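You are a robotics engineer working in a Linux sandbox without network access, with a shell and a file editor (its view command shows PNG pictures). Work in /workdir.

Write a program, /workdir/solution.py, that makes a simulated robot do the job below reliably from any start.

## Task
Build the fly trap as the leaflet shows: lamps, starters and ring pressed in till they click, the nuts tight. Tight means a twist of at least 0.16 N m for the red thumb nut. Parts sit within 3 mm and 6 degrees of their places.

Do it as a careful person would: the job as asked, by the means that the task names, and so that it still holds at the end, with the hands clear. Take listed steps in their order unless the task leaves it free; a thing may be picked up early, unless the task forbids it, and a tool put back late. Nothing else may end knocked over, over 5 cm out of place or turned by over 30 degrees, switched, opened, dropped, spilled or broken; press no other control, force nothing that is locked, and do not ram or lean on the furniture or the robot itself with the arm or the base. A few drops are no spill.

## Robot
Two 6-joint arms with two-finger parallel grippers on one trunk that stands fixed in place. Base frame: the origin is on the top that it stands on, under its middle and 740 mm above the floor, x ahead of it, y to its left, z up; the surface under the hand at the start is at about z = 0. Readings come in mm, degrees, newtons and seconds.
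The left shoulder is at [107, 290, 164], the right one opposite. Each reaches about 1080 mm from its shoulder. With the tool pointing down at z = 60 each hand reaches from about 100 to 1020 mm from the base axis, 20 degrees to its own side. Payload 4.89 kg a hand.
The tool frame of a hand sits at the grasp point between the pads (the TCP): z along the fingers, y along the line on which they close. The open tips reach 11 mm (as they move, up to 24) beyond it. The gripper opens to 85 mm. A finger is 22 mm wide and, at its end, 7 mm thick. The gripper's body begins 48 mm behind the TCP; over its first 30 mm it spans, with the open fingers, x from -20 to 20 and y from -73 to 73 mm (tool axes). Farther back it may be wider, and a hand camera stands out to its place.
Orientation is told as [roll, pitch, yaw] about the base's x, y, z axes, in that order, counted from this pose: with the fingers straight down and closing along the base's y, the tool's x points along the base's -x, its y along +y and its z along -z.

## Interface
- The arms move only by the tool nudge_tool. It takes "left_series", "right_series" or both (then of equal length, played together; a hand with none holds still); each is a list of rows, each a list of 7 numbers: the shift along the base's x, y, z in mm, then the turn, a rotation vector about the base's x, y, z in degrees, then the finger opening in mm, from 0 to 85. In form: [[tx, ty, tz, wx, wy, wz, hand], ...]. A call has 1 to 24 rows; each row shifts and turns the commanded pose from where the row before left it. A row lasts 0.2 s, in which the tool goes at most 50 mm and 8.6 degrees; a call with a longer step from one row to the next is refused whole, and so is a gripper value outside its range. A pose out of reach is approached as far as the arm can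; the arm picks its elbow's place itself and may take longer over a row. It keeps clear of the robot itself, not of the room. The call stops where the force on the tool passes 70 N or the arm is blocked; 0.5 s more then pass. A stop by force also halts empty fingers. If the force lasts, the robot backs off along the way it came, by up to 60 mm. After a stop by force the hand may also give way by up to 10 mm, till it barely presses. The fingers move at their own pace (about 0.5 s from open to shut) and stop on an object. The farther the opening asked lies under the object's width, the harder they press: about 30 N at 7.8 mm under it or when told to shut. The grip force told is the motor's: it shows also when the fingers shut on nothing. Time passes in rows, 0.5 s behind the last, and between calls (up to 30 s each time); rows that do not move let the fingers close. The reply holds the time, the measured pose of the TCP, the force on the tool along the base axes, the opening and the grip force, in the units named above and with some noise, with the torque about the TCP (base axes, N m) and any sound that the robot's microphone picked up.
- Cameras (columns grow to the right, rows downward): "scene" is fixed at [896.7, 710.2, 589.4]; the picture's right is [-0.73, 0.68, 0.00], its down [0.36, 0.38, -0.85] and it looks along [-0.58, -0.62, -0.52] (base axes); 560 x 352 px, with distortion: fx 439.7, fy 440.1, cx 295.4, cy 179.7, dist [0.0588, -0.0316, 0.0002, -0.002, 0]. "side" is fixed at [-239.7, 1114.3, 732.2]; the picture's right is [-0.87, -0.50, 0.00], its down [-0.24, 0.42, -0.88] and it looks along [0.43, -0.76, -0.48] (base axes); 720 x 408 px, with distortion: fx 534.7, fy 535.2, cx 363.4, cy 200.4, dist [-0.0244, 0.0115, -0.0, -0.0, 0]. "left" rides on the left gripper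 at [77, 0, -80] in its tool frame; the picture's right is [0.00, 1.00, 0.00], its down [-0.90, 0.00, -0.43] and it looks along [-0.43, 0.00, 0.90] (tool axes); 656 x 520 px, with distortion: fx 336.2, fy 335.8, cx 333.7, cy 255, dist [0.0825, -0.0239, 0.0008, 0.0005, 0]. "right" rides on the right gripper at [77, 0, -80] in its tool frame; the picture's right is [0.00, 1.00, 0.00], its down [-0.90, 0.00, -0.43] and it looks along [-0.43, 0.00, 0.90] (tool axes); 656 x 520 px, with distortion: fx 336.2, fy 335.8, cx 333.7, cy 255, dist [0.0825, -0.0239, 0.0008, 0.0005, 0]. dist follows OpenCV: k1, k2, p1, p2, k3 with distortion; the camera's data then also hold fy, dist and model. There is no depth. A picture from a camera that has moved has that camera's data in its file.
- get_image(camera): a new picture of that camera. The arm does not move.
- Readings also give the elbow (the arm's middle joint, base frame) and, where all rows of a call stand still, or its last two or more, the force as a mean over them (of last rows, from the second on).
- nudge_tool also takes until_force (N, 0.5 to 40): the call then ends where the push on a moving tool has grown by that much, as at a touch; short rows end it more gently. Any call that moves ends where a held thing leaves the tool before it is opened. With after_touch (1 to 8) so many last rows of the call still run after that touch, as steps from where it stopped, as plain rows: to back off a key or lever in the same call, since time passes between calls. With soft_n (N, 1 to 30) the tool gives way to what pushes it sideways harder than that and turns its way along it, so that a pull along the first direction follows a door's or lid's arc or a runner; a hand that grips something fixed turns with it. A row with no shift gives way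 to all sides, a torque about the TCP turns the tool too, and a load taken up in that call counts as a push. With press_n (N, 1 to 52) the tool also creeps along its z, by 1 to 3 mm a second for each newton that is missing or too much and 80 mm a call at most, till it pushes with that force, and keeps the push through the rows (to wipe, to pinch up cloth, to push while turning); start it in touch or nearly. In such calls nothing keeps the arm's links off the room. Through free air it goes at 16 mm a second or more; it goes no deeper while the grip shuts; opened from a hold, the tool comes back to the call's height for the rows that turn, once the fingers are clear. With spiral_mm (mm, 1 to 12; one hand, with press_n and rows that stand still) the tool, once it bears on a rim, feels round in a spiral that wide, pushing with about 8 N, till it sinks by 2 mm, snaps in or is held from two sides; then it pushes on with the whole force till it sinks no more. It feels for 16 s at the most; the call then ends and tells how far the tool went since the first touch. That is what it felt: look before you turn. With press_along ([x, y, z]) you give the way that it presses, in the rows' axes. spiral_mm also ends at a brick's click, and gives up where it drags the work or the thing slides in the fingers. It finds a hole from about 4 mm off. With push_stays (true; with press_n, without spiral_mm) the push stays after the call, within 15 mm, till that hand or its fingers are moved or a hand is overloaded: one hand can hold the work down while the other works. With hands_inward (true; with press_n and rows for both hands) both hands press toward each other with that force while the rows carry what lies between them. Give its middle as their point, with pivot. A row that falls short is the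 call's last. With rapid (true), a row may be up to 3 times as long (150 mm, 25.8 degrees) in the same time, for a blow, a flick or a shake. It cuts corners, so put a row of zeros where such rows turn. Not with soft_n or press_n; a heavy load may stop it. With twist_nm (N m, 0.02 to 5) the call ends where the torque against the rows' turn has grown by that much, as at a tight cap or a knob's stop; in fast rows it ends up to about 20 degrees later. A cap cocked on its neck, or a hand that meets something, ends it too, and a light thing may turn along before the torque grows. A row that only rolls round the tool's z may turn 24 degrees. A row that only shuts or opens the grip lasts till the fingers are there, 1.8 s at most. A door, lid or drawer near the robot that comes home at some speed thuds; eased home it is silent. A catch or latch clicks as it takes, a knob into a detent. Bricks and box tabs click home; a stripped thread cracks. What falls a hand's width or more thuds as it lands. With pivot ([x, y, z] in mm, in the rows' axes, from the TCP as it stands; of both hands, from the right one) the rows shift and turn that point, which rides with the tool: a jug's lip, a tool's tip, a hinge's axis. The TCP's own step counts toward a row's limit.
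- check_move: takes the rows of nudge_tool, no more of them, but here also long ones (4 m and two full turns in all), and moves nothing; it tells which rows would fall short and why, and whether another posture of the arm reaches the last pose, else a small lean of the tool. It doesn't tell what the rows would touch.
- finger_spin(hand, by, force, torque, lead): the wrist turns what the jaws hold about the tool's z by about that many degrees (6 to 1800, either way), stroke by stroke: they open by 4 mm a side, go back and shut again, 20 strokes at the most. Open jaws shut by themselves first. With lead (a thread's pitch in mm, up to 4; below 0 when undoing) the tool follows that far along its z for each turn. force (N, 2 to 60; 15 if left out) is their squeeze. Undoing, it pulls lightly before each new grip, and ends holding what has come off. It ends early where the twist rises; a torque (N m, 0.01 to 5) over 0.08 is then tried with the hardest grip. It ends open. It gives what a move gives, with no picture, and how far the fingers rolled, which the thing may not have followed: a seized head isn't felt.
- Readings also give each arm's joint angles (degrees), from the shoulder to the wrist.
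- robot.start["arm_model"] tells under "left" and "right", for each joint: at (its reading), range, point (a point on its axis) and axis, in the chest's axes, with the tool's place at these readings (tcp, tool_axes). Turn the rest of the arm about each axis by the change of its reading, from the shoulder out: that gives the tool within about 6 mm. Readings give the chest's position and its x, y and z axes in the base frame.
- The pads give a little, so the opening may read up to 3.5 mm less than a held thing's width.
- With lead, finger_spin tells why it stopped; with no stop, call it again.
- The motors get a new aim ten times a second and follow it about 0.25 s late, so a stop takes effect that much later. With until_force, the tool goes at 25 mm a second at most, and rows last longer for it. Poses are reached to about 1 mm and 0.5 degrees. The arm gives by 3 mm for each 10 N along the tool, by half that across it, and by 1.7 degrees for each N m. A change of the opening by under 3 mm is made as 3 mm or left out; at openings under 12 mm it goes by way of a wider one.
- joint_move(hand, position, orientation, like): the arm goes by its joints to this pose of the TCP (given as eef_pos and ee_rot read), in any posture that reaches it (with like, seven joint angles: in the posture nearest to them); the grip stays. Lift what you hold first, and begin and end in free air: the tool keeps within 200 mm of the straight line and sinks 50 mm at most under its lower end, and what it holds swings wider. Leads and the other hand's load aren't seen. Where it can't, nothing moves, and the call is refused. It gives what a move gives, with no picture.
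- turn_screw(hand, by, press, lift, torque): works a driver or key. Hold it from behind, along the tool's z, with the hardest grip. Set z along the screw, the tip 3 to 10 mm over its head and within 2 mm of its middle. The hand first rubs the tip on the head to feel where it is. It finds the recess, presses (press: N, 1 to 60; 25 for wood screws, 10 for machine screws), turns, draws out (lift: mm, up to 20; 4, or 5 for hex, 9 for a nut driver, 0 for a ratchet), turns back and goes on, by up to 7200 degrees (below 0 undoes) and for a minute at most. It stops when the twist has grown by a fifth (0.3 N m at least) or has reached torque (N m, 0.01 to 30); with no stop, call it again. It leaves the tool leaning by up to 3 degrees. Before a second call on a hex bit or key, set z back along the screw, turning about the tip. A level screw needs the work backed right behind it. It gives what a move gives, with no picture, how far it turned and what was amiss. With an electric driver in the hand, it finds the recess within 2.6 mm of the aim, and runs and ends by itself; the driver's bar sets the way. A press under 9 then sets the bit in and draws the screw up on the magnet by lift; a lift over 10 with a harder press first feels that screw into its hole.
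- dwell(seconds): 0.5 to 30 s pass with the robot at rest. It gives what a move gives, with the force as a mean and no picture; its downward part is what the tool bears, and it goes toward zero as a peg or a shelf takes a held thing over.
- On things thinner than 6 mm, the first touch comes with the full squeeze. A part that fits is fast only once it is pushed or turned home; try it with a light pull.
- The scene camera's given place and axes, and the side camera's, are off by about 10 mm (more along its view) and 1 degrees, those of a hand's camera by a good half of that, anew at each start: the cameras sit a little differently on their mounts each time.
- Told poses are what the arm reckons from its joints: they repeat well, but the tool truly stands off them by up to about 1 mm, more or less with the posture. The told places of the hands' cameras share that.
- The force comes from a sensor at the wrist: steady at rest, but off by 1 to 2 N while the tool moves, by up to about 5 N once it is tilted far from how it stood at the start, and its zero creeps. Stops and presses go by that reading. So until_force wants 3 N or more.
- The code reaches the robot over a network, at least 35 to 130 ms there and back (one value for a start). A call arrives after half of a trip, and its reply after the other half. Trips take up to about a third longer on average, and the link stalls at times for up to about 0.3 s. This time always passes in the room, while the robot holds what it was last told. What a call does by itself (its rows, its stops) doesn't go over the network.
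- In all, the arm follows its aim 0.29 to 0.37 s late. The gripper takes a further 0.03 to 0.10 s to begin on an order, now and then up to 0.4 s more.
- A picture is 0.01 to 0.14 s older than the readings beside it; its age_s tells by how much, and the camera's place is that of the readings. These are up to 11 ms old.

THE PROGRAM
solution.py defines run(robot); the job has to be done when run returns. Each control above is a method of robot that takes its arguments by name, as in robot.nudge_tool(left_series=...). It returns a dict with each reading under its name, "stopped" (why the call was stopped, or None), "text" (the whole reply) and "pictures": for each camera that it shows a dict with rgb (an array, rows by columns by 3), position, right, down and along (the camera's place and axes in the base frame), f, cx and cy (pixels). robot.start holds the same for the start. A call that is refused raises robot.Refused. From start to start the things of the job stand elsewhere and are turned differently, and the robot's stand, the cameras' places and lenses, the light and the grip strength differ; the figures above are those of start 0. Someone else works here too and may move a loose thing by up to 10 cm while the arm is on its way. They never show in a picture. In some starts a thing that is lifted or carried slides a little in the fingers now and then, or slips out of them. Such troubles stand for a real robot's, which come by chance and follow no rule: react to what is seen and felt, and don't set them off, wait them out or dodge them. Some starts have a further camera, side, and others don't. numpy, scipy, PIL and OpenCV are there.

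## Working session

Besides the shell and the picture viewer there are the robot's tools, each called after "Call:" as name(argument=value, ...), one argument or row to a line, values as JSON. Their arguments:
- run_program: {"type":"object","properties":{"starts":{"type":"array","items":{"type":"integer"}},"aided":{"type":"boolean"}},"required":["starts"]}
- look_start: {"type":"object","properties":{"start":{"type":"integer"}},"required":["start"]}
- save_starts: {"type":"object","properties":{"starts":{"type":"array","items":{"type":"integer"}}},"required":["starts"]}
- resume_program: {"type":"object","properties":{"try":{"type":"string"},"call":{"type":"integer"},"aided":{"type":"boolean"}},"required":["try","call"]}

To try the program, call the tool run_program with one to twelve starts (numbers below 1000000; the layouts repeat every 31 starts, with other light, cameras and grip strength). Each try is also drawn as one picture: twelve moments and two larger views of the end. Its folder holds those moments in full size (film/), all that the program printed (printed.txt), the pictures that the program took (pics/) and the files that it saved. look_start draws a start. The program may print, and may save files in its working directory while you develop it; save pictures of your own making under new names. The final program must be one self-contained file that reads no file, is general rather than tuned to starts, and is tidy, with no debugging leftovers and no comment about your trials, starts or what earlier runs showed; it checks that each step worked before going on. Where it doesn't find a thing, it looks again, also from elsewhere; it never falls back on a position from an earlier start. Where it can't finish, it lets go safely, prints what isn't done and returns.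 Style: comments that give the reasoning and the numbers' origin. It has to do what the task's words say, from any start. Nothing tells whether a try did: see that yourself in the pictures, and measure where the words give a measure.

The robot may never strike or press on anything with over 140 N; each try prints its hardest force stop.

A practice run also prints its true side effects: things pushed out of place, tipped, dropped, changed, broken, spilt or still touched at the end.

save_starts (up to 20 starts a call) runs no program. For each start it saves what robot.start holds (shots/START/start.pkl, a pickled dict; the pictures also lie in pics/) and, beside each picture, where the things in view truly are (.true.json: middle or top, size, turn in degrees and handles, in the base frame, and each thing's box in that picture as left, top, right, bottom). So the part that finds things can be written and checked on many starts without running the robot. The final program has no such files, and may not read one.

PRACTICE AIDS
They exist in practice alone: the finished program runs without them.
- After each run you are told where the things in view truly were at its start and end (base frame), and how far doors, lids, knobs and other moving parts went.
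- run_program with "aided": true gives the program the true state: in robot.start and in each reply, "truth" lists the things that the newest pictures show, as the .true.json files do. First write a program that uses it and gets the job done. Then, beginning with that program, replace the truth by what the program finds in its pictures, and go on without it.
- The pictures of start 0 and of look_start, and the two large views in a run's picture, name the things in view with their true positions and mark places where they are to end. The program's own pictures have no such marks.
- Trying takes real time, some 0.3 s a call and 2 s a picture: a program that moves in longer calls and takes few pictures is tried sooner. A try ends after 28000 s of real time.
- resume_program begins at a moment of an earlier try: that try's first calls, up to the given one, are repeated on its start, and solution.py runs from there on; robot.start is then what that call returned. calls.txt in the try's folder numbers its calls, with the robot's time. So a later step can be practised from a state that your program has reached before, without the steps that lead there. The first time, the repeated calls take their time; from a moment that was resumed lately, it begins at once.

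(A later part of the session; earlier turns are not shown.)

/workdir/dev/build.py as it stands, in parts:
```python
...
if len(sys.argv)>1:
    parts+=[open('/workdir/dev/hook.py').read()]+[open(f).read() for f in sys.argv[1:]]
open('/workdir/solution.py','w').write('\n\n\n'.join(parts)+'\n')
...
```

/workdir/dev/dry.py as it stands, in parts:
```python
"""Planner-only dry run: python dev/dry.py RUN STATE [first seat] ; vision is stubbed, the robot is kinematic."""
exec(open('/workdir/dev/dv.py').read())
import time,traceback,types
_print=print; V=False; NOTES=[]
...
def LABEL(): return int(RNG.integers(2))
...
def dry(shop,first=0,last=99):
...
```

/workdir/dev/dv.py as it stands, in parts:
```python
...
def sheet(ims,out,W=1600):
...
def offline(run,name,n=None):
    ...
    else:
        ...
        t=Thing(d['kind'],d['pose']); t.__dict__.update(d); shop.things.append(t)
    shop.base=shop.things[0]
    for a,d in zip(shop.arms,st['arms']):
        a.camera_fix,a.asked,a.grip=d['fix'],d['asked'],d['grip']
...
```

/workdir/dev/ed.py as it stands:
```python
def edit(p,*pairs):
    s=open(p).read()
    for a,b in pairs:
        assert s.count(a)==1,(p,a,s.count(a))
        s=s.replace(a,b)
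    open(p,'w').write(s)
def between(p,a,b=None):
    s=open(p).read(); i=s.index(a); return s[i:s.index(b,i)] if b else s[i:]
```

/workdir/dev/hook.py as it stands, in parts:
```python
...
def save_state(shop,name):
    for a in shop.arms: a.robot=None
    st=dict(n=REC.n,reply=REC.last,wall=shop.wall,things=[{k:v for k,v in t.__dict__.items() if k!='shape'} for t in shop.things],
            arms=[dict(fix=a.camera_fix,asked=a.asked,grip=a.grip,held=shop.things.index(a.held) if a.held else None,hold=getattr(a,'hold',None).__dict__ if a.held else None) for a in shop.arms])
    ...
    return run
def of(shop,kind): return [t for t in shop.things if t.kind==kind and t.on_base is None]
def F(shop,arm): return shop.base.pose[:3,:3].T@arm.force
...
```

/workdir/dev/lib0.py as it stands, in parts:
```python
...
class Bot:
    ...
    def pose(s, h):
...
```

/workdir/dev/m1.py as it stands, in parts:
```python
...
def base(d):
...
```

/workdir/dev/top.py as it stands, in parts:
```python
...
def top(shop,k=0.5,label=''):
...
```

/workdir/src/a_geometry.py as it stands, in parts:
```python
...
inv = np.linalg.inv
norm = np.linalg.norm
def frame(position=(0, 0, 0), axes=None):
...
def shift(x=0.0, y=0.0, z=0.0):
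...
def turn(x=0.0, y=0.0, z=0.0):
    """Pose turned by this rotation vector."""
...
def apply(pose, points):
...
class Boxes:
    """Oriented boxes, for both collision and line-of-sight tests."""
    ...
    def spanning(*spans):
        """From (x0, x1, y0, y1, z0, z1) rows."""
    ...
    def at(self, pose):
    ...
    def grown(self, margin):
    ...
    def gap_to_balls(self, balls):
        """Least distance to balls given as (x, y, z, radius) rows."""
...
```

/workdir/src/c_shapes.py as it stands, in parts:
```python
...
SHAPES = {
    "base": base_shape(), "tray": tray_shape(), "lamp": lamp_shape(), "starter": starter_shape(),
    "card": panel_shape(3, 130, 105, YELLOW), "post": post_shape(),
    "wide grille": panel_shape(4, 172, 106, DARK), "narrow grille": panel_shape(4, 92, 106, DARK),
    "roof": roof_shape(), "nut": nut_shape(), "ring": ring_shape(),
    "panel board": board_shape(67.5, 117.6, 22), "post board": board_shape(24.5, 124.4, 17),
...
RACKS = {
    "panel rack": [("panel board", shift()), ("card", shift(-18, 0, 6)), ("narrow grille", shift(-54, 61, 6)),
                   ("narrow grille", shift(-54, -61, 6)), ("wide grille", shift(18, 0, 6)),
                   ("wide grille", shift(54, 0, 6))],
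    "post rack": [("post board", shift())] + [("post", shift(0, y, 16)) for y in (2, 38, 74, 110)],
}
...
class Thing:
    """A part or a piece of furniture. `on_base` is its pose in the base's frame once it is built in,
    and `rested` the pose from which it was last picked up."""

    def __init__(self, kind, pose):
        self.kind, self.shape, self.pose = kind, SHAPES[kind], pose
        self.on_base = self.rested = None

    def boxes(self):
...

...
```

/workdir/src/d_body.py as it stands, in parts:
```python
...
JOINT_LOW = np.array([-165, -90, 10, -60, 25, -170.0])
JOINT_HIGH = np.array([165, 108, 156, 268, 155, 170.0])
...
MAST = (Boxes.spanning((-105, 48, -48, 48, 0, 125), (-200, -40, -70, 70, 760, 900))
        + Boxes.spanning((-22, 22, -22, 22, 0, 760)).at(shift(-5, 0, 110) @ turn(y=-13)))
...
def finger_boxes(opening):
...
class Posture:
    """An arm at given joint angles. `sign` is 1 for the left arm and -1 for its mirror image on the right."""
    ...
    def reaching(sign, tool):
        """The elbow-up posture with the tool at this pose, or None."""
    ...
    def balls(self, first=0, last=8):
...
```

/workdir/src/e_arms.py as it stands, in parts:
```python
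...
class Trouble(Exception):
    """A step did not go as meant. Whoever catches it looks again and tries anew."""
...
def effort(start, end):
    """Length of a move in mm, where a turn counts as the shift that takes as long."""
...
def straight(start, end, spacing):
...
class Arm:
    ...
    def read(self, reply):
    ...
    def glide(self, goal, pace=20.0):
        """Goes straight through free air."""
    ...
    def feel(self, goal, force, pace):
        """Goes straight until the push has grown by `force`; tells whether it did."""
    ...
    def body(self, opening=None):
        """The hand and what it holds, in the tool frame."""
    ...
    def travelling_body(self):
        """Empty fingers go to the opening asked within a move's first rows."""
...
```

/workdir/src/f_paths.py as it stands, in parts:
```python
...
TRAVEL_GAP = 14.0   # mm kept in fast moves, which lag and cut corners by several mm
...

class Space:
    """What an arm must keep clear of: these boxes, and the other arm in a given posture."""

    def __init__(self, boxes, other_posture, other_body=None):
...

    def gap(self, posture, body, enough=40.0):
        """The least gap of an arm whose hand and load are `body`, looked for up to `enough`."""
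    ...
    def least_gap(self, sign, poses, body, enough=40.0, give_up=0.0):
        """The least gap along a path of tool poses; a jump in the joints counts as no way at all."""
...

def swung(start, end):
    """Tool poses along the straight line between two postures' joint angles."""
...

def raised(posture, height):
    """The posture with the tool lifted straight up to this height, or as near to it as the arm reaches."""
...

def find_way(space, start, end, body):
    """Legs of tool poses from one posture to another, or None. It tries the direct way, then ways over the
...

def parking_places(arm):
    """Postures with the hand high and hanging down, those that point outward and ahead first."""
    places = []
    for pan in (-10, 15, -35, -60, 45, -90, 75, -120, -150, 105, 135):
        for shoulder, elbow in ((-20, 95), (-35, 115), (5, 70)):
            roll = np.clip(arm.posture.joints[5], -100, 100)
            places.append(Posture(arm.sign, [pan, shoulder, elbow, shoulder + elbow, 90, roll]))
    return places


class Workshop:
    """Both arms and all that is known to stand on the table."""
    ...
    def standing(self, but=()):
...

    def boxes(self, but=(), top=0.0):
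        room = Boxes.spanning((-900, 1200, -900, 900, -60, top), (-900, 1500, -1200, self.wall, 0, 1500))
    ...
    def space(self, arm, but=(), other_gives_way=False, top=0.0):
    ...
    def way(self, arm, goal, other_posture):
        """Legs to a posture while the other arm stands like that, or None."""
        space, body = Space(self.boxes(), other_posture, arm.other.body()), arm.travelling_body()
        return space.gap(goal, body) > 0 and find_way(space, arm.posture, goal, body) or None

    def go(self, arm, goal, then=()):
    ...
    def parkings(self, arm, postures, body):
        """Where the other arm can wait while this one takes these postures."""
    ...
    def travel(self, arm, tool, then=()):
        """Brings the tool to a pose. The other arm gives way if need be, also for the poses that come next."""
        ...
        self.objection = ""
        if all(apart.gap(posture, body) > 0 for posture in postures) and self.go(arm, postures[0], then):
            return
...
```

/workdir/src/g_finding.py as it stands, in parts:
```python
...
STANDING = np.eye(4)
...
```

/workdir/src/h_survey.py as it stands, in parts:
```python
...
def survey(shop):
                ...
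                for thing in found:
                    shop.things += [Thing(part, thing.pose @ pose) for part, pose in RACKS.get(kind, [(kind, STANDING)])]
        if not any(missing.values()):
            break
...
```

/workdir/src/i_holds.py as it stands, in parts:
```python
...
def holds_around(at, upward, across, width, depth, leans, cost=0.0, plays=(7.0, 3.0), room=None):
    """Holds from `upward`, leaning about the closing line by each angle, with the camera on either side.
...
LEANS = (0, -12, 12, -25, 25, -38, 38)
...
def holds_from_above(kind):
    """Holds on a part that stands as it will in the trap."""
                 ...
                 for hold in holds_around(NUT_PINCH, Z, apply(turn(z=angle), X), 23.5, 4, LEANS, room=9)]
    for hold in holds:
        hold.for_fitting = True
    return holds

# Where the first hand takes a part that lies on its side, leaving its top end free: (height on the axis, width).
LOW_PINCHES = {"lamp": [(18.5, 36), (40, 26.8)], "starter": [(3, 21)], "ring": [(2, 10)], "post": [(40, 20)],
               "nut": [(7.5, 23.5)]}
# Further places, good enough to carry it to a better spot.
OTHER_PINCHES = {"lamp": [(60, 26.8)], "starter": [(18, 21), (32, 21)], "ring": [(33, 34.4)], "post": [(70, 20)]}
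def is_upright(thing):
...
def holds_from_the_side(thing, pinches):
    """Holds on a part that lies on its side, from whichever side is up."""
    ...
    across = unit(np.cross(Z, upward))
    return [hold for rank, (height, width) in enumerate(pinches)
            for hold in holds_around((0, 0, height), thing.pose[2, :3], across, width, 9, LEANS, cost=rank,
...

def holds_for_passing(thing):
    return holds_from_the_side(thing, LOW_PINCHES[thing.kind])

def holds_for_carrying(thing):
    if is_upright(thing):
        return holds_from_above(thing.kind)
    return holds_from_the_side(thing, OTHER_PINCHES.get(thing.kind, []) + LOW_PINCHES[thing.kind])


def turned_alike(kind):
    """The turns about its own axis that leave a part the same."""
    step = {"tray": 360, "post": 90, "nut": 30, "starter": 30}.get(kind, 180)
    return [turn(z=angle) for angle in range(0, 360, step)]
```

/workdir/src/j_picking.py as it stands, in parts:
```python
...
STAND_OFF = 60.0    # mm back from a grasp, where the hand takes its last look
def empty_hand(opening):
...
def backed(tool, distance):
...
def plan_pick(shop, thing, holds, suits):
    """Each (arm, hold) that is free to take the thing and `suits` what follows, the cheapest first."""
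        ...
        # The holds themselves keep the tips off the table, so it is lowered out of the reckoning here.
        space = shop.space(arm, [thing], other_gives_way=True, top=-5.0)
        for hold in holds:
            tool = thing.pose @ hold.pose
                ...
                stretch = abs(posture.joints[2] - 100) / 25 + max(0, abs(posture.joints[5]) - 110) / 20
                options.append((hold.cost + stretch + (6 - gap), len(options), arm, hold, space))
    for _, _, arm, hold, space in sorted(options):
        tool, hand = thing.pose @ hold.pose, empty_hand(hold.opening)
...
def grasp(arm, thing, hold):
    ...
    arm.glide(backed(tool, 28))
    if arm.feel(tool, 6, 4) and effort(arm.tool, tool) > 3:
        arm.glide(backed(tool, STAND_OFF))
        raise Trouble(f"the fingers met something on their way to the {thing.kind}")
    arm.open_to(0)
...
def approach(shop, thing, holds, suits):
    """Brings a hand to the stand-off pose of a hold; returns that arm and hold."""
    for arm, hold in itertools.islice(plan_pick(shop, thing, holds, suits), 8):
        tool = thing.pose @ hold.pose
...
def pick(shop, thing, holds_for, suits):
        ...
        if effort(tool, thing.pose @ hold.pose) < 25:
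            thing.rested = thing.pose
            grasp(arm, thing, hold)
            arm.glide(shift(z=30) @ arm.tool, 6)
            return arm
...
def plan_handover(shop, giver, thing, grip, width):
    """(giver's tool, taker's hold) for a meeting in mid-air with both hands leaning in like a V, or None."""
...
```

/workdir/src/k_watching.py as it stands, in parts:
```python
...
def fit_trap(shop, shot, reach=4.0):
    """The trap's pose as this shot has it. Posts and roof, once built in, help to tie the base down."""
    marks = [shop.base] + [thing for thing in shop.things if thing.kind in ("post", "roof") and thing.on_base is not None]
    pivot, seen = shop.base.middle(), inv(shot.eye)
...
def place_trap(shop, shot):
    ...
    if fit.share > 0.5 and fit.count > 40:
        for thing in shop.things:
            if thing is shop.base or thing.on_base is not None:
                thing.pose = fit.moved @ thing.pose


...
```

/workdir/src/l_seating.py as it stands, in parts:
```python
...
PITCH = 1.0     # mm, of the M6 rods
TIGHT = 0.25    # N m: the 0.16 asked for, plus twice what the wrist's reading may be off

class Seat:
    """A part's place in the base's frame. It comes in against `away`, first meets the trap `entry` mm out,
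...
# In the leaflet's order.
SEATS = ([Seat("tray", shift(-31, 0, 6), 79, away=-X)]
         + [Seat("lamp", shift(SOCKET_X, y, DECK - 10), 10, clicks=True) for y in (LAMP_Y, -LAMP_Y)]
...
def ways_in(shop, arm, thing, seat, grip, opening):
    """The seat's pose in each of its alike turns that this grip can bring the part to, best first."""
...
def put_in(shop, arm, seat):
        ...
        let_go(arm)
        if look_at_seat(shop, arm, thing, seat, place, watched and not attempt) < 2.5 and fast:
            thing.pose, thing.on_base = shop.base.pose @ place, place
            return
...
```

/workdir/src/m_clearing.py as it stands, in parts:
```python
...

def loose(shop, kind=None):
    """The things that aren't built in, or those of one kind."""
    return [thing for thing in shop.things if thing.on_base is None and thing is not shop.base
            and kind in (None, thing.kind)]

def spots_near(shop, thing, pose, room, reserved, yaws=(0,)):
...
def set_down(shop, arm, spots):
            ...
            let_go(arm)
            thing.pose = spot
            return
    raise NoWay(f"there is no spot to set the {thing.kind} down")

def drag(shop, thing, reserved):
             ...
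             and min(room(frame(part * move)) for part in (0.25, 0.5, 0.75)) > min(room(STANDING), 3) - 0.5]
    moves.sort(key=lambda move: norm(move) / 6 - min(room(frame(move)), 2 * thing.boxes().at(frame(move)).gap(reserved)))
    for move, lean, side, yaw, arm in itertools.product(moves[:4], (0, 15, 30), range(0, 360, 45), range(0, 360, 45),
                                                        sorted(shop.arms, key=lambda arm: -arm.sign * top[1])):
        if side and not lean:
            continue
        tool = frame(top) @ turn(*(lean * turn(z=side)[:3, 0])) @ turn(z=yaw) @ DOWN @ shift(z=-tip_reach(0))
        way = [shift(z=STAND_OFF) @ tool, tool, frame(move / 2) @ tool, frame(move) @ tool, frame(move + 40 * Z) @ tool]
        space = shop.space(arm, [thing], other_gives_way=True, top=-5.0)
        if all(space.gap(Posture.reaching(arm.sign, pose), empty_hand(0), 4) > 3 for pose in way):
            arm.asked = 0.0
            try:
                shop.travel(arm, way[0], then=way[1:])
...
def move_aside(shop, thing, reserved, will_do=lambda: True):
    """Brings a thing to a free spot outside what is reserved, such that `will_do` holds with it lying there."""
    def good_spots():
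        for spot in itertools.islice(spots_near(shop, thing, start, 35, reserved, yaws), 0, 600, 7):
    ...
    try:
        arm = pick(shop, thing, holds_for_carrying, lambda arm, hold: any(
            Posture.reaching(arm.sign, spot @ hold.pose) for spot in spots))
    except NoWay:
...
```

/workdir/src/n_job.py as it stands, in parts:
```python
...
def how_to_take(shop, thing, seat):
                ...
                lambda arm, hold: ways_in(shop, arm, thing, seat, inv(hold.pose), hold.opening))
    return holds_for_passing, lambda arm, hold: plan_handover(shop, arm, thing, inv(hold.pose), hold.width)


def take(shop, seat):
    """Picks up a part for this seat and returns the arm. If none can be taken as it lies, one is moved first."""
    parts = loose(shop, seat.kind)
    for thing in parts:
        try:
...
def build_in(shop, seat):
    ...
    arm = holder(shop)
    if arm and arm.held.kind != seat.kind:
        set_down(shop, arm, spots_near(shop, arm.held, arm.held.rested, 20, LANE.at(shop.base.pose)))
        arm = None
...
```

```bash
cd /workdir; cat > tmp/e.py <<'E'
exec(open('dev/ed.py').read())
edit('src/f_paths.py',("apart.gap(posture, body) > 0 for","apart.gap(posture, body) > 4 for"))
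edit('src/c_shapes.py',
('''    """A part or a piece of furniture. `on_base` is its pose in the base's frame once it is built in,
    and `rested` the pose from which it was last picked up."""

    def __init__(self, kind, pose):
        self.kind, self.shape, self.pose = kind, SHAPES[kind], pose
        self.on_base = self.rested = None
''','''    """A part or a piece of furniture."""

    def __init__(self, kind, pose, support=None):
        self.kind, self.shape, self.pose = kind, SHAPES[kind], pose
        self.support = support      # the rack that it stands in, or the base once it is built in
        self.rested = pose          # where it was last picked up
        self.tried = []             # the arms and holds that have been used on it
'''))
edit('src/h_survey.py',
('''                    shop.things += [Thing(part, thing.pose @ pose) for part, pose in RACKS.get(kind, [(kind, STANDING)])]
''','''                    (first, _), *load = RACKS.get(kind, [(kind, STANDING)])
                    board = Thing(first, thing.pose)
                    shop.things += [board] + [Thing(part, thing.pose @ pose, board) for part, pose in load]
'''))
edit('src/f_paths.py',('''    def boxes(self, but=(), top=0.0):''','''    def load_of(self, support):
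        return [thing for thing in self.standing() if thing.support is support]

    def moved(self, support, change):
        """Notes that a thing has moved, with all that stands on it."""
        for thing in [support] + self.load_of(support):
            thing.pose = change @ thing.pose

    def boxes(self, but=(), top=0.0):'''))
edit('src/k_watching.py',
('''[thing for thing in shop.things if thing.kind in ("post", "roof") and thing.on_base is not None]''','''[thing for thing in shop.load_of(shop.base) if thing.kind in ("post", "roof")]'''),
('''        for thing in shop.things:
            if thing is shop.base or thing.on_base is not None:
                thing.pose = fit.moved @ thing.pose
''','''        shop.moved(shop.base, fit.moved)
'''))
edit('src/l_seating.py',
('Seat("tray", shift(-31, 0, 6), 79, away=-X)','Seat("tray", shift(-29.5, 0, 6), 80.5, away=-X)'),
("watched and not attempt) < 2.5 and fast:","watched and not attempt) < PROUD and fast:"),
("thing.pose, thing.on_base = shop.base.pose @ place, place","thing.pose, thing.support = shop.base.pose @ place, shop.base"),
("TIGHT = 0.25 ","PROUD = 4.5     # mm: the touch tells that a part is home; a look from afar, which errs by 2 mm, backs that up\nTIGHT = 0.25 "))
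edit('src/m_clearing.py',
('''    return [thing for thing in shop.things if thing.on_base is None and thing is not shop.base
            and kind in (None, thing.kind)]''','''    return [thing for thing in shop.things if shop.base not in (thing, thing.support) and kind in (None, thing.kind)]'''),
("            thing.pose = spot\n            return\n","            thing.pose, thing.support = spot, None\n            return\n"),
(between('src/m_clearing.py','    moves.sort(','        if side and not lean'),'''    moves.sort(key=lambda move: norm(move) / 6 - min(room(frame(move)), 2 * thing.boxes().at(frame(move)).gap(reserved)))
    start, helpful = thing.pose, []
    for move in moves[:24]:
        thing.pose = frame(move) @ start
        helpful += [move] * any(plan_pick(shop, thing, holds_for_carrying(thing)[::2], lambda arm, hold: True))
    thing.pose = start
    spaces = {arm: shop.space(arm, [thing], other_gives_way=True, top=-5.0) for arm in shop.arms}
    for move, lean, side, yaw, arm in itertools.product((helpful or moves)[:4], (0, 15, 30, 45), range(0, 360, 45),
                                                        range(0, 360, 45),
                                                        sorted(shop.arms, key=lambda arm: -arm.sign * top[1])):
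'''),
('''        space = shop.space(arm, [thing], other_gives_way=True, top=-5.0)
        if all(space.gap(Posture.reaching(arm.sign, pose), empty_hand(0), 4) > 3 for pose in way):''',
'''        if all(spaces[arm].gap(Posture.reaching(arm.sign, pose), empty_hand(0), 4) > 3 for pose in way[::-1]):'''))
edit('src/i_holds.py',
('''LOW_PINCHES = {"lamp": [(18.5, 36), (40, 26.8)], "starter": [(3, 21)], "ring": [(2, 10)], "post": [(40, 20)],
               "nut": [(7.5, 23.5)]}''','''LOW_PINCHES = {"lamp": [(18.5, 36), (43, 26.8)], "starter": [(3, 21)], "ring": [(-1, 10), (-3.5, 10), (-6, 10)],
               "post": [(40, 20)], "nut": [(7.5, 23.5)]}'''),
(between('src/i_holds.py','    return [hold for rank, (height','def holds_for_passing'),'''    holds = [hold for rank, (height, width) in enumerate(pinches)
             for hold in holds_around((0, 0, height), thing.pose[2, :3], across, width, 9, LEANS, cost=rank,
                                      room=apply(thing.pose, (0, 0, height))[2])]
    # The pads must not land on a wider piece beside the pinch: the lamp's housing or the ring's collar.
    return [hold for hold in holds if thing.kind not in ("lamp", "ring")
            or finger_boxes(hold.width + 1).grown([2, 0, 0]).at(hold.pose).gap(thing.shape.boxes) > 0]


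'''),
(between('src/i_holds.py','def holds_for_carrying','def turned_alike'),'''def holds_for_carrying(thing):
    if not is_upright(thing):
        holds = holds_from_the_side(thing, OTHER_PINCHES.get(thing.kind, []) + LOW_PINCHES[thing.kind])
        if thing.kind == "starter":    # by its two ends
            holds += holds_around((0, 0, 18), thing.pose[2, :3], Z, 36, 9, LEANS, cost=1, room=10.5)
        return holds
    holds = holds_from_above(thing.kind)
    if thing.kind == "tray":    # by one of its 3 mm walls
        for x, y, across in ((38.5, 0, X), (0, 43.5, Y), (0, -43.5, Y)):
            holds += holds_around((x, y, 12), Z, across, 3, 8, LEANS, cost=1, plays=(7.0,), room=9)
    return holds


'''))
edit('src/j_picking.py',
('''        for hold in holds:
            tool = thing.pose @ hold.pose
''','''        foot = arm.other.posture.balls(0, 1)
        for hold in holds:
            tool = thing.pose @ hold.pose
'''),
('''                options.append((hold.cost + stretch + (6 - gap), len(options), arm, hold, space))
''','''                # The robot may refuse to bring a hand within 35 mm of the other arm's foot.
                crowding = max(0, 35 - empty_hand(hold.opening).at(tool).gap_to_balls(foot)) / 8
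                repeats = sum(user is arm and effort(used.pose, hold.pose) < 40 for user, used in thing.tried)
                options.append((hold.cost + stretch + crowding + 1.5 * repeats + (6 - gap), len(options), arm, hold, space))
'''),
("plan_pick(shop, thing, holds, suits), 8)","plan_pick(shop, thing, holds, suits), 14)"),
("            thing.rested = thing.pose\n","            thing.rested = thing.pose\n            thing.tried.append((arm, hold))\n"),
('''    if arm.feel(tool, 6, 4) and effort(arm.tool, tool) > 3:
        arm.glide(backed(tool, STAND_OFF))
        raise Trouble(f"the fingers met something on their way to the {thing.kind}")''','''    touched = arm.feel(tool, 6, 4)
    if effort(arm.tool, tool) > (3 if touched else 8):
        arm.glide(backed(tool, STAND_OFF))
        raise Trouble(f"the fingers were stopped on their way to the {thing.kind}")'''))
edit('src/n_job.py',
('''    return holds_for_passing, lambda arm, hold: plan_handover(shop, arm, thing, inv(hold.pose), hold.width)
''','''
    def can_be_passed(arm, hold):
        plan = plan_handover(shop, arm, thing, inv(hold.pose), hold.width)
        return plan and ways_in(shop, arm.other, thing, seat, inv(plan[1].pose), plan[1].opening)

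    return holds_for_passing, can_be_passed
'''),
("    parts = loose(shop, seat.kind)\n","    parts = sorted(loose(shop, seat.kind), key=lambda part: len(part.tried) // 2)\n"),
("    if arm and arm.held.kind != seat.kind:\n","    if arm and (arm.held.kind != seat.kind or not arm.hold.for_fitting):\n"))
edit('dev/hook.py',
("things=[{k:v for k,v in t.__dict__.items() if k!='shape'} for t in shop.things]","things=[dict(kind=t.kind,pose=t.pose,rested=t.rested,support=shop.things.index(t.support) if t.support in shop.things else None) for t in shop.things]"),
("    shop.base=shop.things[0]\n","    shop.base=[t for t in shop.things if t.kind=='base'][0]\n    for t in shop.things: t.support=shop.base if getattr(t,'on_base',None) is not None else None if t.support is None else shop.things[t.support]\n"),
(" and t.on_base is None]"," and t.support is not shop.base]"))
edit('dev/dv.py',("    shop.base=shop.things[0]\n","    shop.base=[t for t in shop.things if t.kind=='base'][0]\n    for t in shop.things: t.support=shop.base if getattr(t,'on_base',None) is not None else None if t.support is None else shop.things[t.support]\n"))
E
python tmp/e.py; grep -n on_base src/*.py; cat > dev/dryall.py <<'E'
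exec(open('/workdir/dev/dry.py').read().split("if __name__")[0])
for a in sys.argv[1:]:
    try: _print(a,dry(offline(a,'before0')),flush=True)
    except Exception: _print(a,traceback.format_exc()[-600:],flush=True)
E
export OMP_NUM_THREADS=1 OPENBLAS_NUM_THREADS=1; (timeout 560 python dev/dryall.py 024_start{13,3,9,1,4,5} > tmp/d1.txt &  timeout 560 python dev/dryall.py 024_start{10,7,8,11,6} > tmp/d2.txt; wait); cat tmp/d1.txt tmp/d2.txt
```

```text
024_start10 (True, 16, 594, ['moved starter from [231. -39.] to [246.  97.]', 'moved nut from [219. -69.] to [ 219. -149.]', 'moved tray from [ 109. -138.] to [  97. -147.]', 'tray: the tray had to be moved first', 'moved starter from [557. 182.] to [551. 163.]', 'starter: the starter had to be moved first'])
024_start7 (True, 24, 587, ['moved starter from [133. 320.] to [165. 310.]', 'starter: the starter had to be moved first', 'nut: no way for the left arm'])
024_start8 (True, 21, 549, ['moved lamp from [184.  22.] to [235. 141.]', 'dragged lamp [271.59 207.77   8.32]', 'lamp: the lamp had to be moved first'])
024_start11 (True, 20, 553, ['moved lamp from [193. -39.] to [229.  63.]'])
024_start6 (True, 22, 561, ['moved starter from [147. 287.] to [132. 272.]', 'starter: the starter had to be moved first'])
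```

```bash
cd /workdir; cat > tmp/t.py <<'E'
exec(open('/workdir/dev/dry.py').read().split("if __name__")[0])
V=True
shop=offline('024_start13','before0'); t=loose(shop,'tray')[0]
t0=time.time()
L=list(plan_pick(shop,t,holds_for_carrying(t),lambda a,h:True))
_print(time.time()-t0,[(a.name,h.at,round(h.cost,1)) for a,h in L])
for a,h in L[:3]:
    tool=t.pose@h.pose; a.asked=h.opening; t0=time.time()
    try: shop.travel(a,backed(tool,STAND_OFF),then=[tool]); _print('ok',time.time()-t0)
    except NoWay as e: _print(e,time.time()-t0,Posture.reaching(a.sign,tool).joints,shop.space(a,other_gives_way=True).gap(Posture.reaching(a.sign,backed(tool,60)),a.travelling_body()))
E
timeout 300 python tmp/t.py
```

```text
0.758812665939331 [('left', array([38.5,  0. , 12. ]), 2.0), ('left', array([  0. , -43.5,  12. ]), 2.0), ('left', array([  0. , -43.5,  12. ]), 2.0), ('left', array([  0. , -43.5,  12. ]), 3.1), ('left', array([  0. , -43.5,  12. ]), 3.1), ('left', array([  0. , -43.5,  12. ]), 4.2), ('right', array([38.5,  0. , 12. ]), 4.2), ('left', array([  0. , -43.5,  12. ]), 4.2)]
no way for the left arm 3.1848156452178955 [ 82.76  35.9   95.91 143.4   86.89 -14.84] 31.745732872525238
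no way for the left arm 3.211730480194092 [  84.35   35.42   93.87  132.15  101.67 -103.86] 32.774098549577204
no way for the left arm 2.9039618968963623 [ 84.35  35.42  93.87 132.15 101.67  76.14] 32.77409854957722
```

```bash
cd /workdir; cat > tmp/t.py <<'E'
exec(open('/workdir/dev/dry.py').read().split("if __name__")[0])
V=True
shop=offline('024_start13','before0'); t=loose(shop,'tray')[0]
L=list(plan_pick(shop,t,holds_for_carrying(t),lambda a,h:True))
a,h=L[1]; tool=t.pose@h.pose; a.asked=h.opening
P=[Posture.reaching(1,p) for p in (backed(tool,60),tool)]; body=a.travelling_body()
_print('left',a.posture.joints,'right',a.other.posture.joints,'goal',P[0].joints)
for place in shop.parkings(a,P,body):
    t0=time.time(); w=shop.way(a,P[0],place); t1=time.time()-t0
    sp=Space(shop.boxes(),place,a.other.body())
    _print(place.joints[:3],round(sp.gap(P[0],body)),[round(sp.gap(raised(P[0],z),body)) for z in (150,240,310,390,480)],bool(w),round(t1,1),bool(shop.way(a.other,place,a.posture)))
E
timeout 300 python tmp/t.py
```

```text
left [-2.3 11.1 67.9 53.7 91.3 -2.1] right [ 1.1 -8.4 88.5 54.7 89.5  0.8] goal [  85.42   30.74   91.34  124.71  101.72 -102.76]
[135.   5.  70.] 26 [31, 40, -9, -27, -25] True 0.1 False
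```

```bash
cd /workdir; cat > tmp/e.py <<'E'
exec(open('dev/ed.py').read())
edit('src/f_paths.py',
('''    """Postures with the hand high and hanging down, those that point outward and ahead first."""
    places = []
    for pan in (-10, 15, -35, -60, 45, -90, 75, -120, -150, 105, 135):
        for shoulder, elbow in ((-20, 95), (-35, 115), (5, 70)):
            roll = np.clip(arm.posture.joints[5], -100, 100)
            places.append(Posture(arm.sign, [pan, shoulder, elbow, shoulder + elbow, 90, roll]))
    return places
''','''    """Postures with the hand high and hanging down, those that point outward and ahead first.
    The last shape is slim enough to stand beside the wall."""
    roll = np.clip(arm.posture.joints[5], -100, 100)
    return [Posture(arm.sign, [pan, shoulder, elbow, shoulder + elbow, 90, roll])
            for pan in (-10, 15, -35, -60, 45, -80, 75, -100, -125, -150, 105, 135)
            for shoulder, elbow in ((-20, 95), (-35, 115), (5, 70), (-20, 52))]
'''))
E
python tmp/e.py; timeout 300 python tmp/t.py; export OMP_NUM_THREADS=1; (timeout 200 python dev/dryall.py 024_start13 > tmp/d1.txt &  timeout 200 python dev/dryall.py 024_start{3,9,1,4,5} > tmp/d2.txt; wait); cat tmp/d1.txt tmp/d2.txt
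```

```text
left [-2.3 11.1 67.9 53.7 91.3 -2.1] right [ 1.1 -8.4 88.5 54.7 89.5  0.8] goal [  85.42   30.74   91.34  124.71  101.72 -102.76]
[135.   5.  70.] 26 [31, 40, -9, -27, -25] True 0.1 False
024_start13 (True, 167, 635, ['moved lamp from [220. -29.] to [ 160. -109.]', 'moved tray from [  38. -290.] to [  48. -285.]', 'tray: the tray had to be moved first', 'moved tray from [  48. -285.] to [  83. -250.]', 'tray: the tray had to be moved first', 'slow 0 tray 40s', 'slow 3 starter 114s', 'moved starter from [505. 252.] to [515. 257.]', 'starter: the starter had to be moved first'])
024_start3 (True, 18, 501, ['moved lamp from [196. -54.] to [ 92. -54.]', 'moved tray from [ 131. -240.] to [ 132. -241.]', 'tray: the tray had to be moved first'])
024_start9 (True, 37, 577, ['moved lamp from [ 248. -111.] to [168. -11.]', 'moved tray from [ 252. -355.] to [ 236. -362.]', 'tray: the tray had to be moved first', 'starter: no way for the right arm', 'moved starter from [521. -27.] to [521. -27.]'])
024_start1 (False, 29, 344, ['moved starter from [109. 299.] to [119. 288.]', 'starter: the starter had to be moved first', 'moved starter from [123. 324.] to [123. 324.]', 'starter: the starter had to be moved first', 'moved starter from [123. 324.] to [123. 324.]', 'starter: the starter had to be moved first', 'moved starter from [123. 324.] to [123. 324.]', 'starter: the starter had to be moved first', 'moved starter from [123. 324.] to [145. 285.]', 'starter: the starter had to be moved first', 'moved starter from [116. 307.] to [116. 307.]', 'starter: the starter had to be moved first', 'moved starter from [116. 307.] to [116. 307.]', 'starter: the starter had to be moved first', 'moved starter from [116. 307.] to [116. 307.]', 'starter: the starter had to be moved first',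 'STOP 4 the starter did not go in within 8 tries'])
024_start4 (True, 22, 548, ['dragged ring [200.29 485.42   7.39]', 'ring: the ring had to be moved first', 'moved ring from [180. 472.] to [188. 486.]', 'ring: the ring had to be moved first'])
024_start5 (False, 31, 22, ['moved starter from [ 222. -122.] to [222. -42.]', 'tray: no way for the left arm', 'tray: no way for the left arm', 'tray: no way for the left arm', 'tray: no way for the left arm', 'tray: no way for the left arm', 'tray: no way for the left arm', 'tray: no way for the left arm', 'tray: no way for the left arm', 'STOP 0 the tray did not go in within 8 tries'])
```

```bash
cd /workdir; cat > dev/why.py <<'E'
# explains a failed travel
def why(shop,arm,tool,then=()):
    P=[Posture.reaching(arm.sign,p) for p in (tool,*then)]; body=arm.travelling_body()
    _print('WHY',arm.name,'from',arm.posture.joints.round(),arm.tool[:3,3].round(),'to',P[0].joints.round(),tool[:3,3].round(),'other',arm.other.posture.joints.round())
    sp=shop.space(arm); sg=shop.space(arm,other_gives_way=True)
    _print('  start gap',round(sp.gap(arm.posture,body)),'goal gap',round(sp.gap(P[0],body)),'alone',round(sg.gap(P[0],body)),'raised start',[round(sg.gap(raised(arm.posture,z),body)) for z in (240,310,390)],'raised goal',[round(sg.gap(raised(P[0],z),body)) for z in (240,310,390)])
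    _print('  parkings',[(p.joints[:2].round().tolist(),int(bool(shop.way(arm,P[0],p))),int(bool(shop.way(arm.other,p,arm.posture)))) for p in itertools.islice(shop.parkings(arm,P,body),6)])
_travel=Workshop.travel
def _t2(self,arm,tool,then=()):
    try: return _travel(self,arm,tool,then)
    except NoWay:
        if 'view' not in [f.name for f in traceback.extract_stack()[-3:]]:
            if all(Posture.reaching(arm.sign,p) for p in (tool,*then)): why(self,arm,tool,then)
            else: _print('WHY unreachable')
        raise
Workshop.travel=_t2
E
cat > tmp/t.py <<'E'
exec(open('/workdir/dev/dry.py').read().split("if __name__")[0]); exec(open('/workdir/dev/why.py').read())
V=True; TRIES=2
_print(dry(offline('024_start5','before0'),0,1))
TRIES=3
_print(dry(offline('024_start1','before0'),3,5))
_print(dry(offline('024_start9','before0'),3,5))
E
timeout 500 python tmp/t.py | cut -c1-260 | head -60
```

```text
moved starter from [ 222. -122.] to [222. -42.]
WHY left from [ 72.  27. 101. 128.  90. -10.] [ 116. -194.   57.] to [ 63.  24. 107. 131.  90.  62.] [ 200. -147.   55.] other [ 45.   5.  70.  75.  90. -20.]
  start gap 30 goal gap 10 alone 10 raised start [40, 40, 40] raised goal [40, 40, 40]
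  parkings [([-10.0, -20.0], 0, 0), ([-10.0, -35.0], 0, 0), ([-10.0, 5.0], 0, 0), ([-10.0, -20.0], 0, 0), ([15.0, -20.0], 0, 0), ([15.0, 5.0], 0, 0)]
tray: no way for the left arm
WHY left from [ 72.  27. 101. 128.  90. -10.] [ 116. -194.   57.] to [ 63.  24. 107. 131.  90.  62.] [ 200. -147.   55.] other [ 45.   5.  70.  75.  90. -20.]
  start gap 30 goal gap 10 alone 10 raised start [40, 40, 40] raised goal [40, 40, 40]
  parkings [([-10.0, -20.0], 0, 0), ([-10.0, -35.0], 0, 0), ([-10.0, 5.0], 0, 0), ([-10.0, -20.0], 0, 0), ([15.0, -20.0], 0, 0), ([15.0, 5.0], 0, 0)]
tray: no way for the left arm
STOP 0 the tray did not go in within 2 tries
(False, 11, 22, ['moved starter from [ 222. -122.] to [222. -42.]', 'tray: no way for the left arm', 'tray: no way for the left arm', 'STOP 0 the tray did not go in within 2 tries'])
3 starter 0.8
moved starter from [109. 299.] to [119. 288.]
starter: the starter had to be moved first
4 starter 3.2
(True, 4, 127, ['moved starter from [109. 299.] to [119. 288.]', 'starter: the starter had to be moved first'])
3 starter 1.2
4 starter 0.6
(True, 2, 77, [])
```

```bash
cd /workdir; cat > tmp/t.py <<'E'
exec(open('/workdir/dev/dry.py').read().split("if __name__")[0])
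TRIES=1
shop=offline('024_start5','before0'); dry(shop,0,1)
a=shop.left; sp=shop.space(a); b=a.body()
_print(a.held.kind,[ (p.joints[:2].tolist(),round(sp.gap(p,b))) for p in parking_places(a)][:12])
_print([round(sp.gap(raised(a.posture,z),b)) for z in (100,150,240,310,390)])
for z in (100,150,240):
    p=raised(a.posture,z); _print(z,[round(sp.gap(Posture(1,p.joints-[d,0,0,0,0,0]),b)) for d in range(0,80,8)])
t0=time.time()
for k in range(1000): sp.gap(p,b,15)
_print(time.time()-t0); t0=time.time()
for k in range(1000): Posture.reaching(1,p.tool)
_print(time.time()-t0)
E
timeout 500 python tmp/t.py | cut -c1-260 | head -60
```

```text
tray [([-10.0, -20.0], 40), ([-10.0, -35.0], 40), ([-10.0, 5.0], 40), ([-10.0, -20.0], 40), ([15.0, -20.0], 22), ([15.0, -35.0], 40), ([15.0, 5.0], 40), ([15.0, -20.0], 40), ([-35.0, -20.0], 40), ([-35.0, -35.0], 40), ([-35.0, 5.0], 40), ([-35.0, -20.0], 40)]
[40, 24, -3, -17, -44]
100 [40, -7, -28, 1, -10, 3, 10, 22, 40, 40]
150 [24, -20, -55, -20, -19, -12, 17, 39, 40, 40]
240 [-3, -41, -69, -67, -71, -47, 19, 40, 40, 40]
0.7963693141937256
0.08448505401611328
```

```bash
cd /workdir; cat > tmp/e.py <<'E'
exec(open('dev/ed.py').read())
edit('src/f_paths.py',
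(between('src/f_paths.py','def swung(','def raised('),'''def swing(start, end):
    """Joint angles on the straight line between two sets of them, so close that no link moves over 35 mm."""
    return np.linspace(start, end, 2 + int((abs(end - start) * JOINT_WEIGHTS).max() / 2.5))


def swung(sign, start, end):
    return [Posture(sign, joints).tool for joints in swing(start, end)]


'''),
('''

class Space:''','''JOINT_WEIGHTS = np.array([1, 1, 0.8, 0.5, 0.5, 0.4])    # about as the lengths that the joints move


class Space:'''),
(between('src/f_paths.py','def find_way(','def parking_places'),'''def explore(is_free, starts, ends):
    """Joint angles that lead from one of the starts to one of the ends, or None. Two trees grow toward angles
    picked at random and toward each other (RRT-Connect); then the corners that can be cut are dropped."""
    def grow(tree, toward, most):
        chain = min(tree, key=lambda chain: norm((chain[-1] - toward) * JOINT_WEIGHTS))
        steps = list(itertools.takewhile(is_free, swing(chain[-1], toward)[1:most]))
        tree += [chain + steps[-1:]] * bool(steps)
        return chain + steps[-1:]

    trees, chance = ([[joints] for joints in starts], [[joints] for joints in ends]), np.random.default_rng(0)
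    for attempt in range(160):
        middle = starts[-1] + chance.random() * (ends[-1] - starts[-1])
        aim = middle + chance.normal(0, 0.6 + attempt / 160, 6) * [35, 25, 25, 25, 15, 40]
        one = grow(trees[attempt % 2], np.clip(aim, JOINT_LOW + 1, JOINT_HIGH - 1), 14)
        two = grow(trees[1 - attempt % 2], one[-1], 100)
        if np.allclose(one[-1], two[-1]):
            rest = (one + two[-2::-1])[::-1 if attempt % 2 else 1]
            corners = [rest.pop(0)]
            while rest:
                far = next(k for k in range(len(rest) - 1, -1, -1) if not k or all(map(is_free, swing(corners[-1], rest[k]))))
                corners, rest = corners + [rest[far]], rest[far + 1:]
            return corners
    return None


def find_way(space, start, end, body):
    """Legs of tool poses from one posture to another, or None. It tries the direct way, then ways over the
    top of everything, then detours."""
    def leg(a, b, poses):
        # Near its ends a way may be as tight as those ends are.
        need = min(TRAVEL_GAP, tightest if a is start or b is end else TRAVEL_GAP)
        return poses if space.least_gap(start.sign, poses, body, need + 1, need) >= need else None

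    def upright_leg(a, b):
        return [] if a is b else leg(a, b, straight(a.tool, b.tool, 20))

    def across(a, b):
        return leg(a, b, straight(a.tool, b.tool, 25)) or leg(a, b, swung(a.sign, a.joints, b.joints))

    def is_free(joints):
        posture = Posture.reaching(start.sign, Posture(start.sign, joints).tool)
        return posture and abs(posture.joints - joints).max() < 1 and space.gap(posture, body, 15) >= TRAVEL_GAP

    gaps = space.gap(start, body), space.gap(end, body)
    if gaps[0] < -6 or gaps[1] <= 0:
        return None
    tightest = max(1.0, min(gaps) - 1.5)
    if tightest >= TRAVEL_GAP - 1.5 or effort(start.tool, end.tool) < 60:
        direct = across(start, end)
        if direct:
            return [direct]
    ups, downs = [start], [end]
    for height in (100, 170, 240, 310, 390, 480):
        up, down = raised(start, height), raised(end, height)
        rise, sink = upright_leg(start, up), upright_leg(down, end)
        ups += [up] * bool(rise)
        downs += [down] * bool(sink)
        middle = height > 200 and rise is not None and sink is not None and across(up, down)
        if middle:
            return [poses for poses in (rise, middle, sink) if poses]
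    corners = explore(is_free, [up.joints for up in ups], [down.joints for down in downs])
    if not corners:
        return None
    middle = [swung(start.sign, a, b) for a, b in zip(corners, corners[1:])]
    legs = [straight(start.tool, middle[0][0], 20), *middle, straight(middle[-1][-1], end.tool, 20)]
    return [poses for poses in legs if effort(poses[0], poses[-1]) > 1]


'''),
('''        space, body = Space(self.boxes(), other_posture, arm.other.body()), arm.travelling_body()
        return space.gap(goal, body) > 0 and find_way(space, arm.posture, goal, body) or None
''','''        return find_way(Space(self.boxes(), other_posture, arm.other.body()), arm.posture, goal, arm.travelling_body())
'''))
edit('src/m_clearing.py',
('''

def loose(''','''# Around the arms' feet and the mast's, where few holds are in reach.
FEET = Boxes.spanning((-100, 190, 290, 550, 0, 50), (-100, 190, -550, -290, 0, 50), (-100, 110, -110, 110, 0, 50))


def loose('''),
(between('src/m_clearing.py','    def good_spots','    try:\n        arm = pick'),'''    def does(spot):
        thing.pose = spot
        return will_do()

    start, yaws = thing.pose, (0,) if thing.kind == "block" else (0, 60, -60, 120, -120, 180)
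    roomy = list(itertools.islice(spots_near(shop, thing, start, 35, reserved + FEET, yaws), 0, 400, 7))
    spots = list(itertools.islice(filter(does, roomy), 6)) or roomy
    thing.pose = start
'''))
E
python tmp/e.py; cat > dev/rand.py <<'E'
"""random-layout planner test: python dev/rand.py seed0 seed1"""
exec(open('/workdir/dev/dry.py').read().split("if __name__")[0])
STATES=[r.split('/')[-2] for r in sorted(glob.glob('/workdir/runs/024*/state_before0.pkl'))]
def layout(seed):
    g=np.random.default_rng(seed); shop=offline(STATES[seed%len(STATES)],'before0')
    small=[t for k in ('tray','lamp','starter','nut','ring') for t in loose(shop,k)]
    for t in small: shop.things.remove(t)
    cols=np.vstack([a.posture.balls(0,1) for a in shop.arms]); by=shop.base.pose[1,3]
    for t in small:
        side=-1 if t.kind in('tray','nut') else 1
        while True:
            x=g.normal(230,130) if g.random()<0.75 else g.uniform(20,680); y=by+side*g.normal(280,170)
            m=t.middle(); pose=shift(x,y)@turn(z=g.uniform(0,360))@shift(-m[0],-m[1])@t.pose; b=t.shape.boxes.at(pose)
            if 10<x<690 and shop.wall+60<y<shop.wall+1240 and b.gap(sum((o.boxes() for o in shop.things),MAST),9)>4 and b.gap_to_balls(cols)>4: break
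        t.pose=t.rested=pose; shop.things.append(t)
    return shop
_lu=label_up
def label_up(shop,t):
    global LABEL
    want=not hasattr(t,'seen'); n=[0]; t.seen=1; keep=t.pose
    _lu(shop,t); t.pose=keep if not want else t.pose
if __name__=='__main__':
    for seed in range(int(sys.argv[1]),int(sys.argv[2])):
        try:
            r=dry(layout(seed)); _print(seed,r[:3],[n for n in r[3] if not n.startswith('moved') and 'moved first' not in n],sum('moved first' in n for n in r[3]),flush=True)
        except Exception: _print(seed,traceback.format_exc()[-600:],flush=True)
E
export OMP_NUM_THREADS=1; (timeout 500 python dev/dryall.py 024_start{5,13,1,9,4} > tmp/d1.txt &  timeout 500 python dev/rand.py 0 20 > tmp/d2.txt; wait); cut -c1-700 tmp/d1.txt tmp/d2.txt
```

```text
024_start5 (True, 18, 570, ['moved starter from [ 222. -122.] to [222. -42.]'])
024_start13 (True, 94, 599, ['moved lamp from [220. -29.] to [ 104. -204.]', 'dragged tray [  42.21 -258.15    9.94]', 'tray: the tray had to be moved first', 'moved tray from [  29. -256.] to [ 189. -256.]', 'tray: the tray had to be moved first', 'slow 0 tray 21s', 'slow 3 starter 63s'])
024_start1 (True, 18, 566, ['moved starter from [109. 299.] to [109. 219.]', 'starter: the starter had to be moved first'])
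024_start9 (True, 19, 586, ['moved lamp from [ 248. -111.] to [168. -11.]', 'moved tray from [ 252. -355.] to [  86. -197.]', 'tray: the tray had to be moved first'])
024_start4 (True, 15, 532, ['moved ring from [189. 438.] to [271. 452.]', 'ring: the ring had to be moved first'])
0 (True, 22, 615) [] 2
1 (True, 24, 584) ['dragged nut [ 154.35 -538.23    7.5 ]'] 1
2 (True, 21, 641) [] 3
3 (False, 43, 486) ['dragged lamp [198.99 502.63   8.3 ]', "nut: the nut can't be got out from where it lies", "nut: the nut can't be got out from where it lies", "nut: the nut can't be got out from where it lies", "nut: the nut can't be got out from where it lies", "nut: the nut can't be got out from where it lies", "nut: the nut can't be got out from where it lies", "nut: the nut can't be got out from where it lies", "nut: the nut can't be got out from where it lies", 'STOP 16 the nut did not go in within 8 tries'] 3
4 (False, 7, 113) ['STOP 0 the tray did not go in within 8 tries'] 8
5 (False, 13, 326) ['STOP 4 the starter did not go in within 8 tries'] 9
6 (True, 13, 531) [] 0
7 (True, 19, 578) [] 0
8 (True, 13, 536) [] 0
9 (True, 28, 614) ['dragged lamp [401.96 210.36   8.32]'] 3
10 (True, 18, 546) [] 2
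11 (True, 24, 561) ['dragged nut [ 168.96 -565.48    7.53]'] 2
12 (True, 17, 586) [] 1
13 (True, 26, 598) ['dragged nut [ 206.21 -453.74    7.49]'] 2
14 (True, 23, 554) ['dragged starter [114.48 271.46  10.53]', 'dragged ring [169.87 232.36   7.35]'] 2
15 (True, 13, 534) [] 0
16 (True, 15, 570) [] 1
17 (True, 16, 588) [] 0
18 (True, 21, 624) [] 2
19 (True, 16, 561) [] 1
```

```bash
cd /workdir; cat > tmp/t.py <<'E'
exec(open('/workdir/dev/rand.py').read().split("if __name__=='__main__':\n    for seed")[0]); exec(open('/workdir/dev/why.py').read()); exec(open('/workdir/dev/top.py').read().split("if __name__")[0].split('\n',2)[2])
ims=[]
for s in (3,4,5):
    shop=layout(s); ims.append(top(shop,label=str(s))); TRIES=3
    _print(s,dry(shop))
    ims.append(top(shop,label=str(s)+' end'))
sheet(ims,'/workdir/tmp/top.png',1420)
E
timeout 500 python tmp/t.py | cut -c1-900 | head -60
```

```text
3 (False, 28, 486, ['dragged lamp [198.99 502.63   8.3 ]', 'lamp: the lamp had to be moved first', 'moved lamp from [147. 345.] to [109. 232.]', 'lamp: the lamp had to be moved first', 'moved starter from [229. 101.] to [199. 106.]', 'starter: the starter had to be moved first', "nut: the nut can't be got out from where it lies", "nut: the nut can't be got out from where it lies", "nut: the nut can't be got out from where it lies", 'STOP 16 the nut did not go in within 3 tries'])
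4 (False, 3, 50, ['moved nut from [198. -43.] to [173.  37.]', 'moved tray from [ 358. -600.] to [ 358. -590.]', 'tray: the tray had to be moved first', 'moved tray from [ 358. -590.] to [ 358. -590.]', 'tray: the tray had to be moved first', 'moved tray from [ 358. -590.] to [ 358. -590.]', 'tray: the tray had to be moved first', 'STOP 0 the tray did not go in within 3 tries'])
5 (False, 8, 202, ['moved lamp from [25. 60.] to [102. 159.]', 'lamp: the lamp had to be moved first', 'moved starter from [195. 511.] to [195. 511.]', 'starter: the starter had to be moved first', 'moved starter from [195. 511.] to [195. 511.]', 'starter: the starter had to be moved first', 'moved starter from [195. 511.] to [195. 511.]', 'starter: the starter had to be moved first', 'STOP 4 the starter did not go in within 3 tries'])
```

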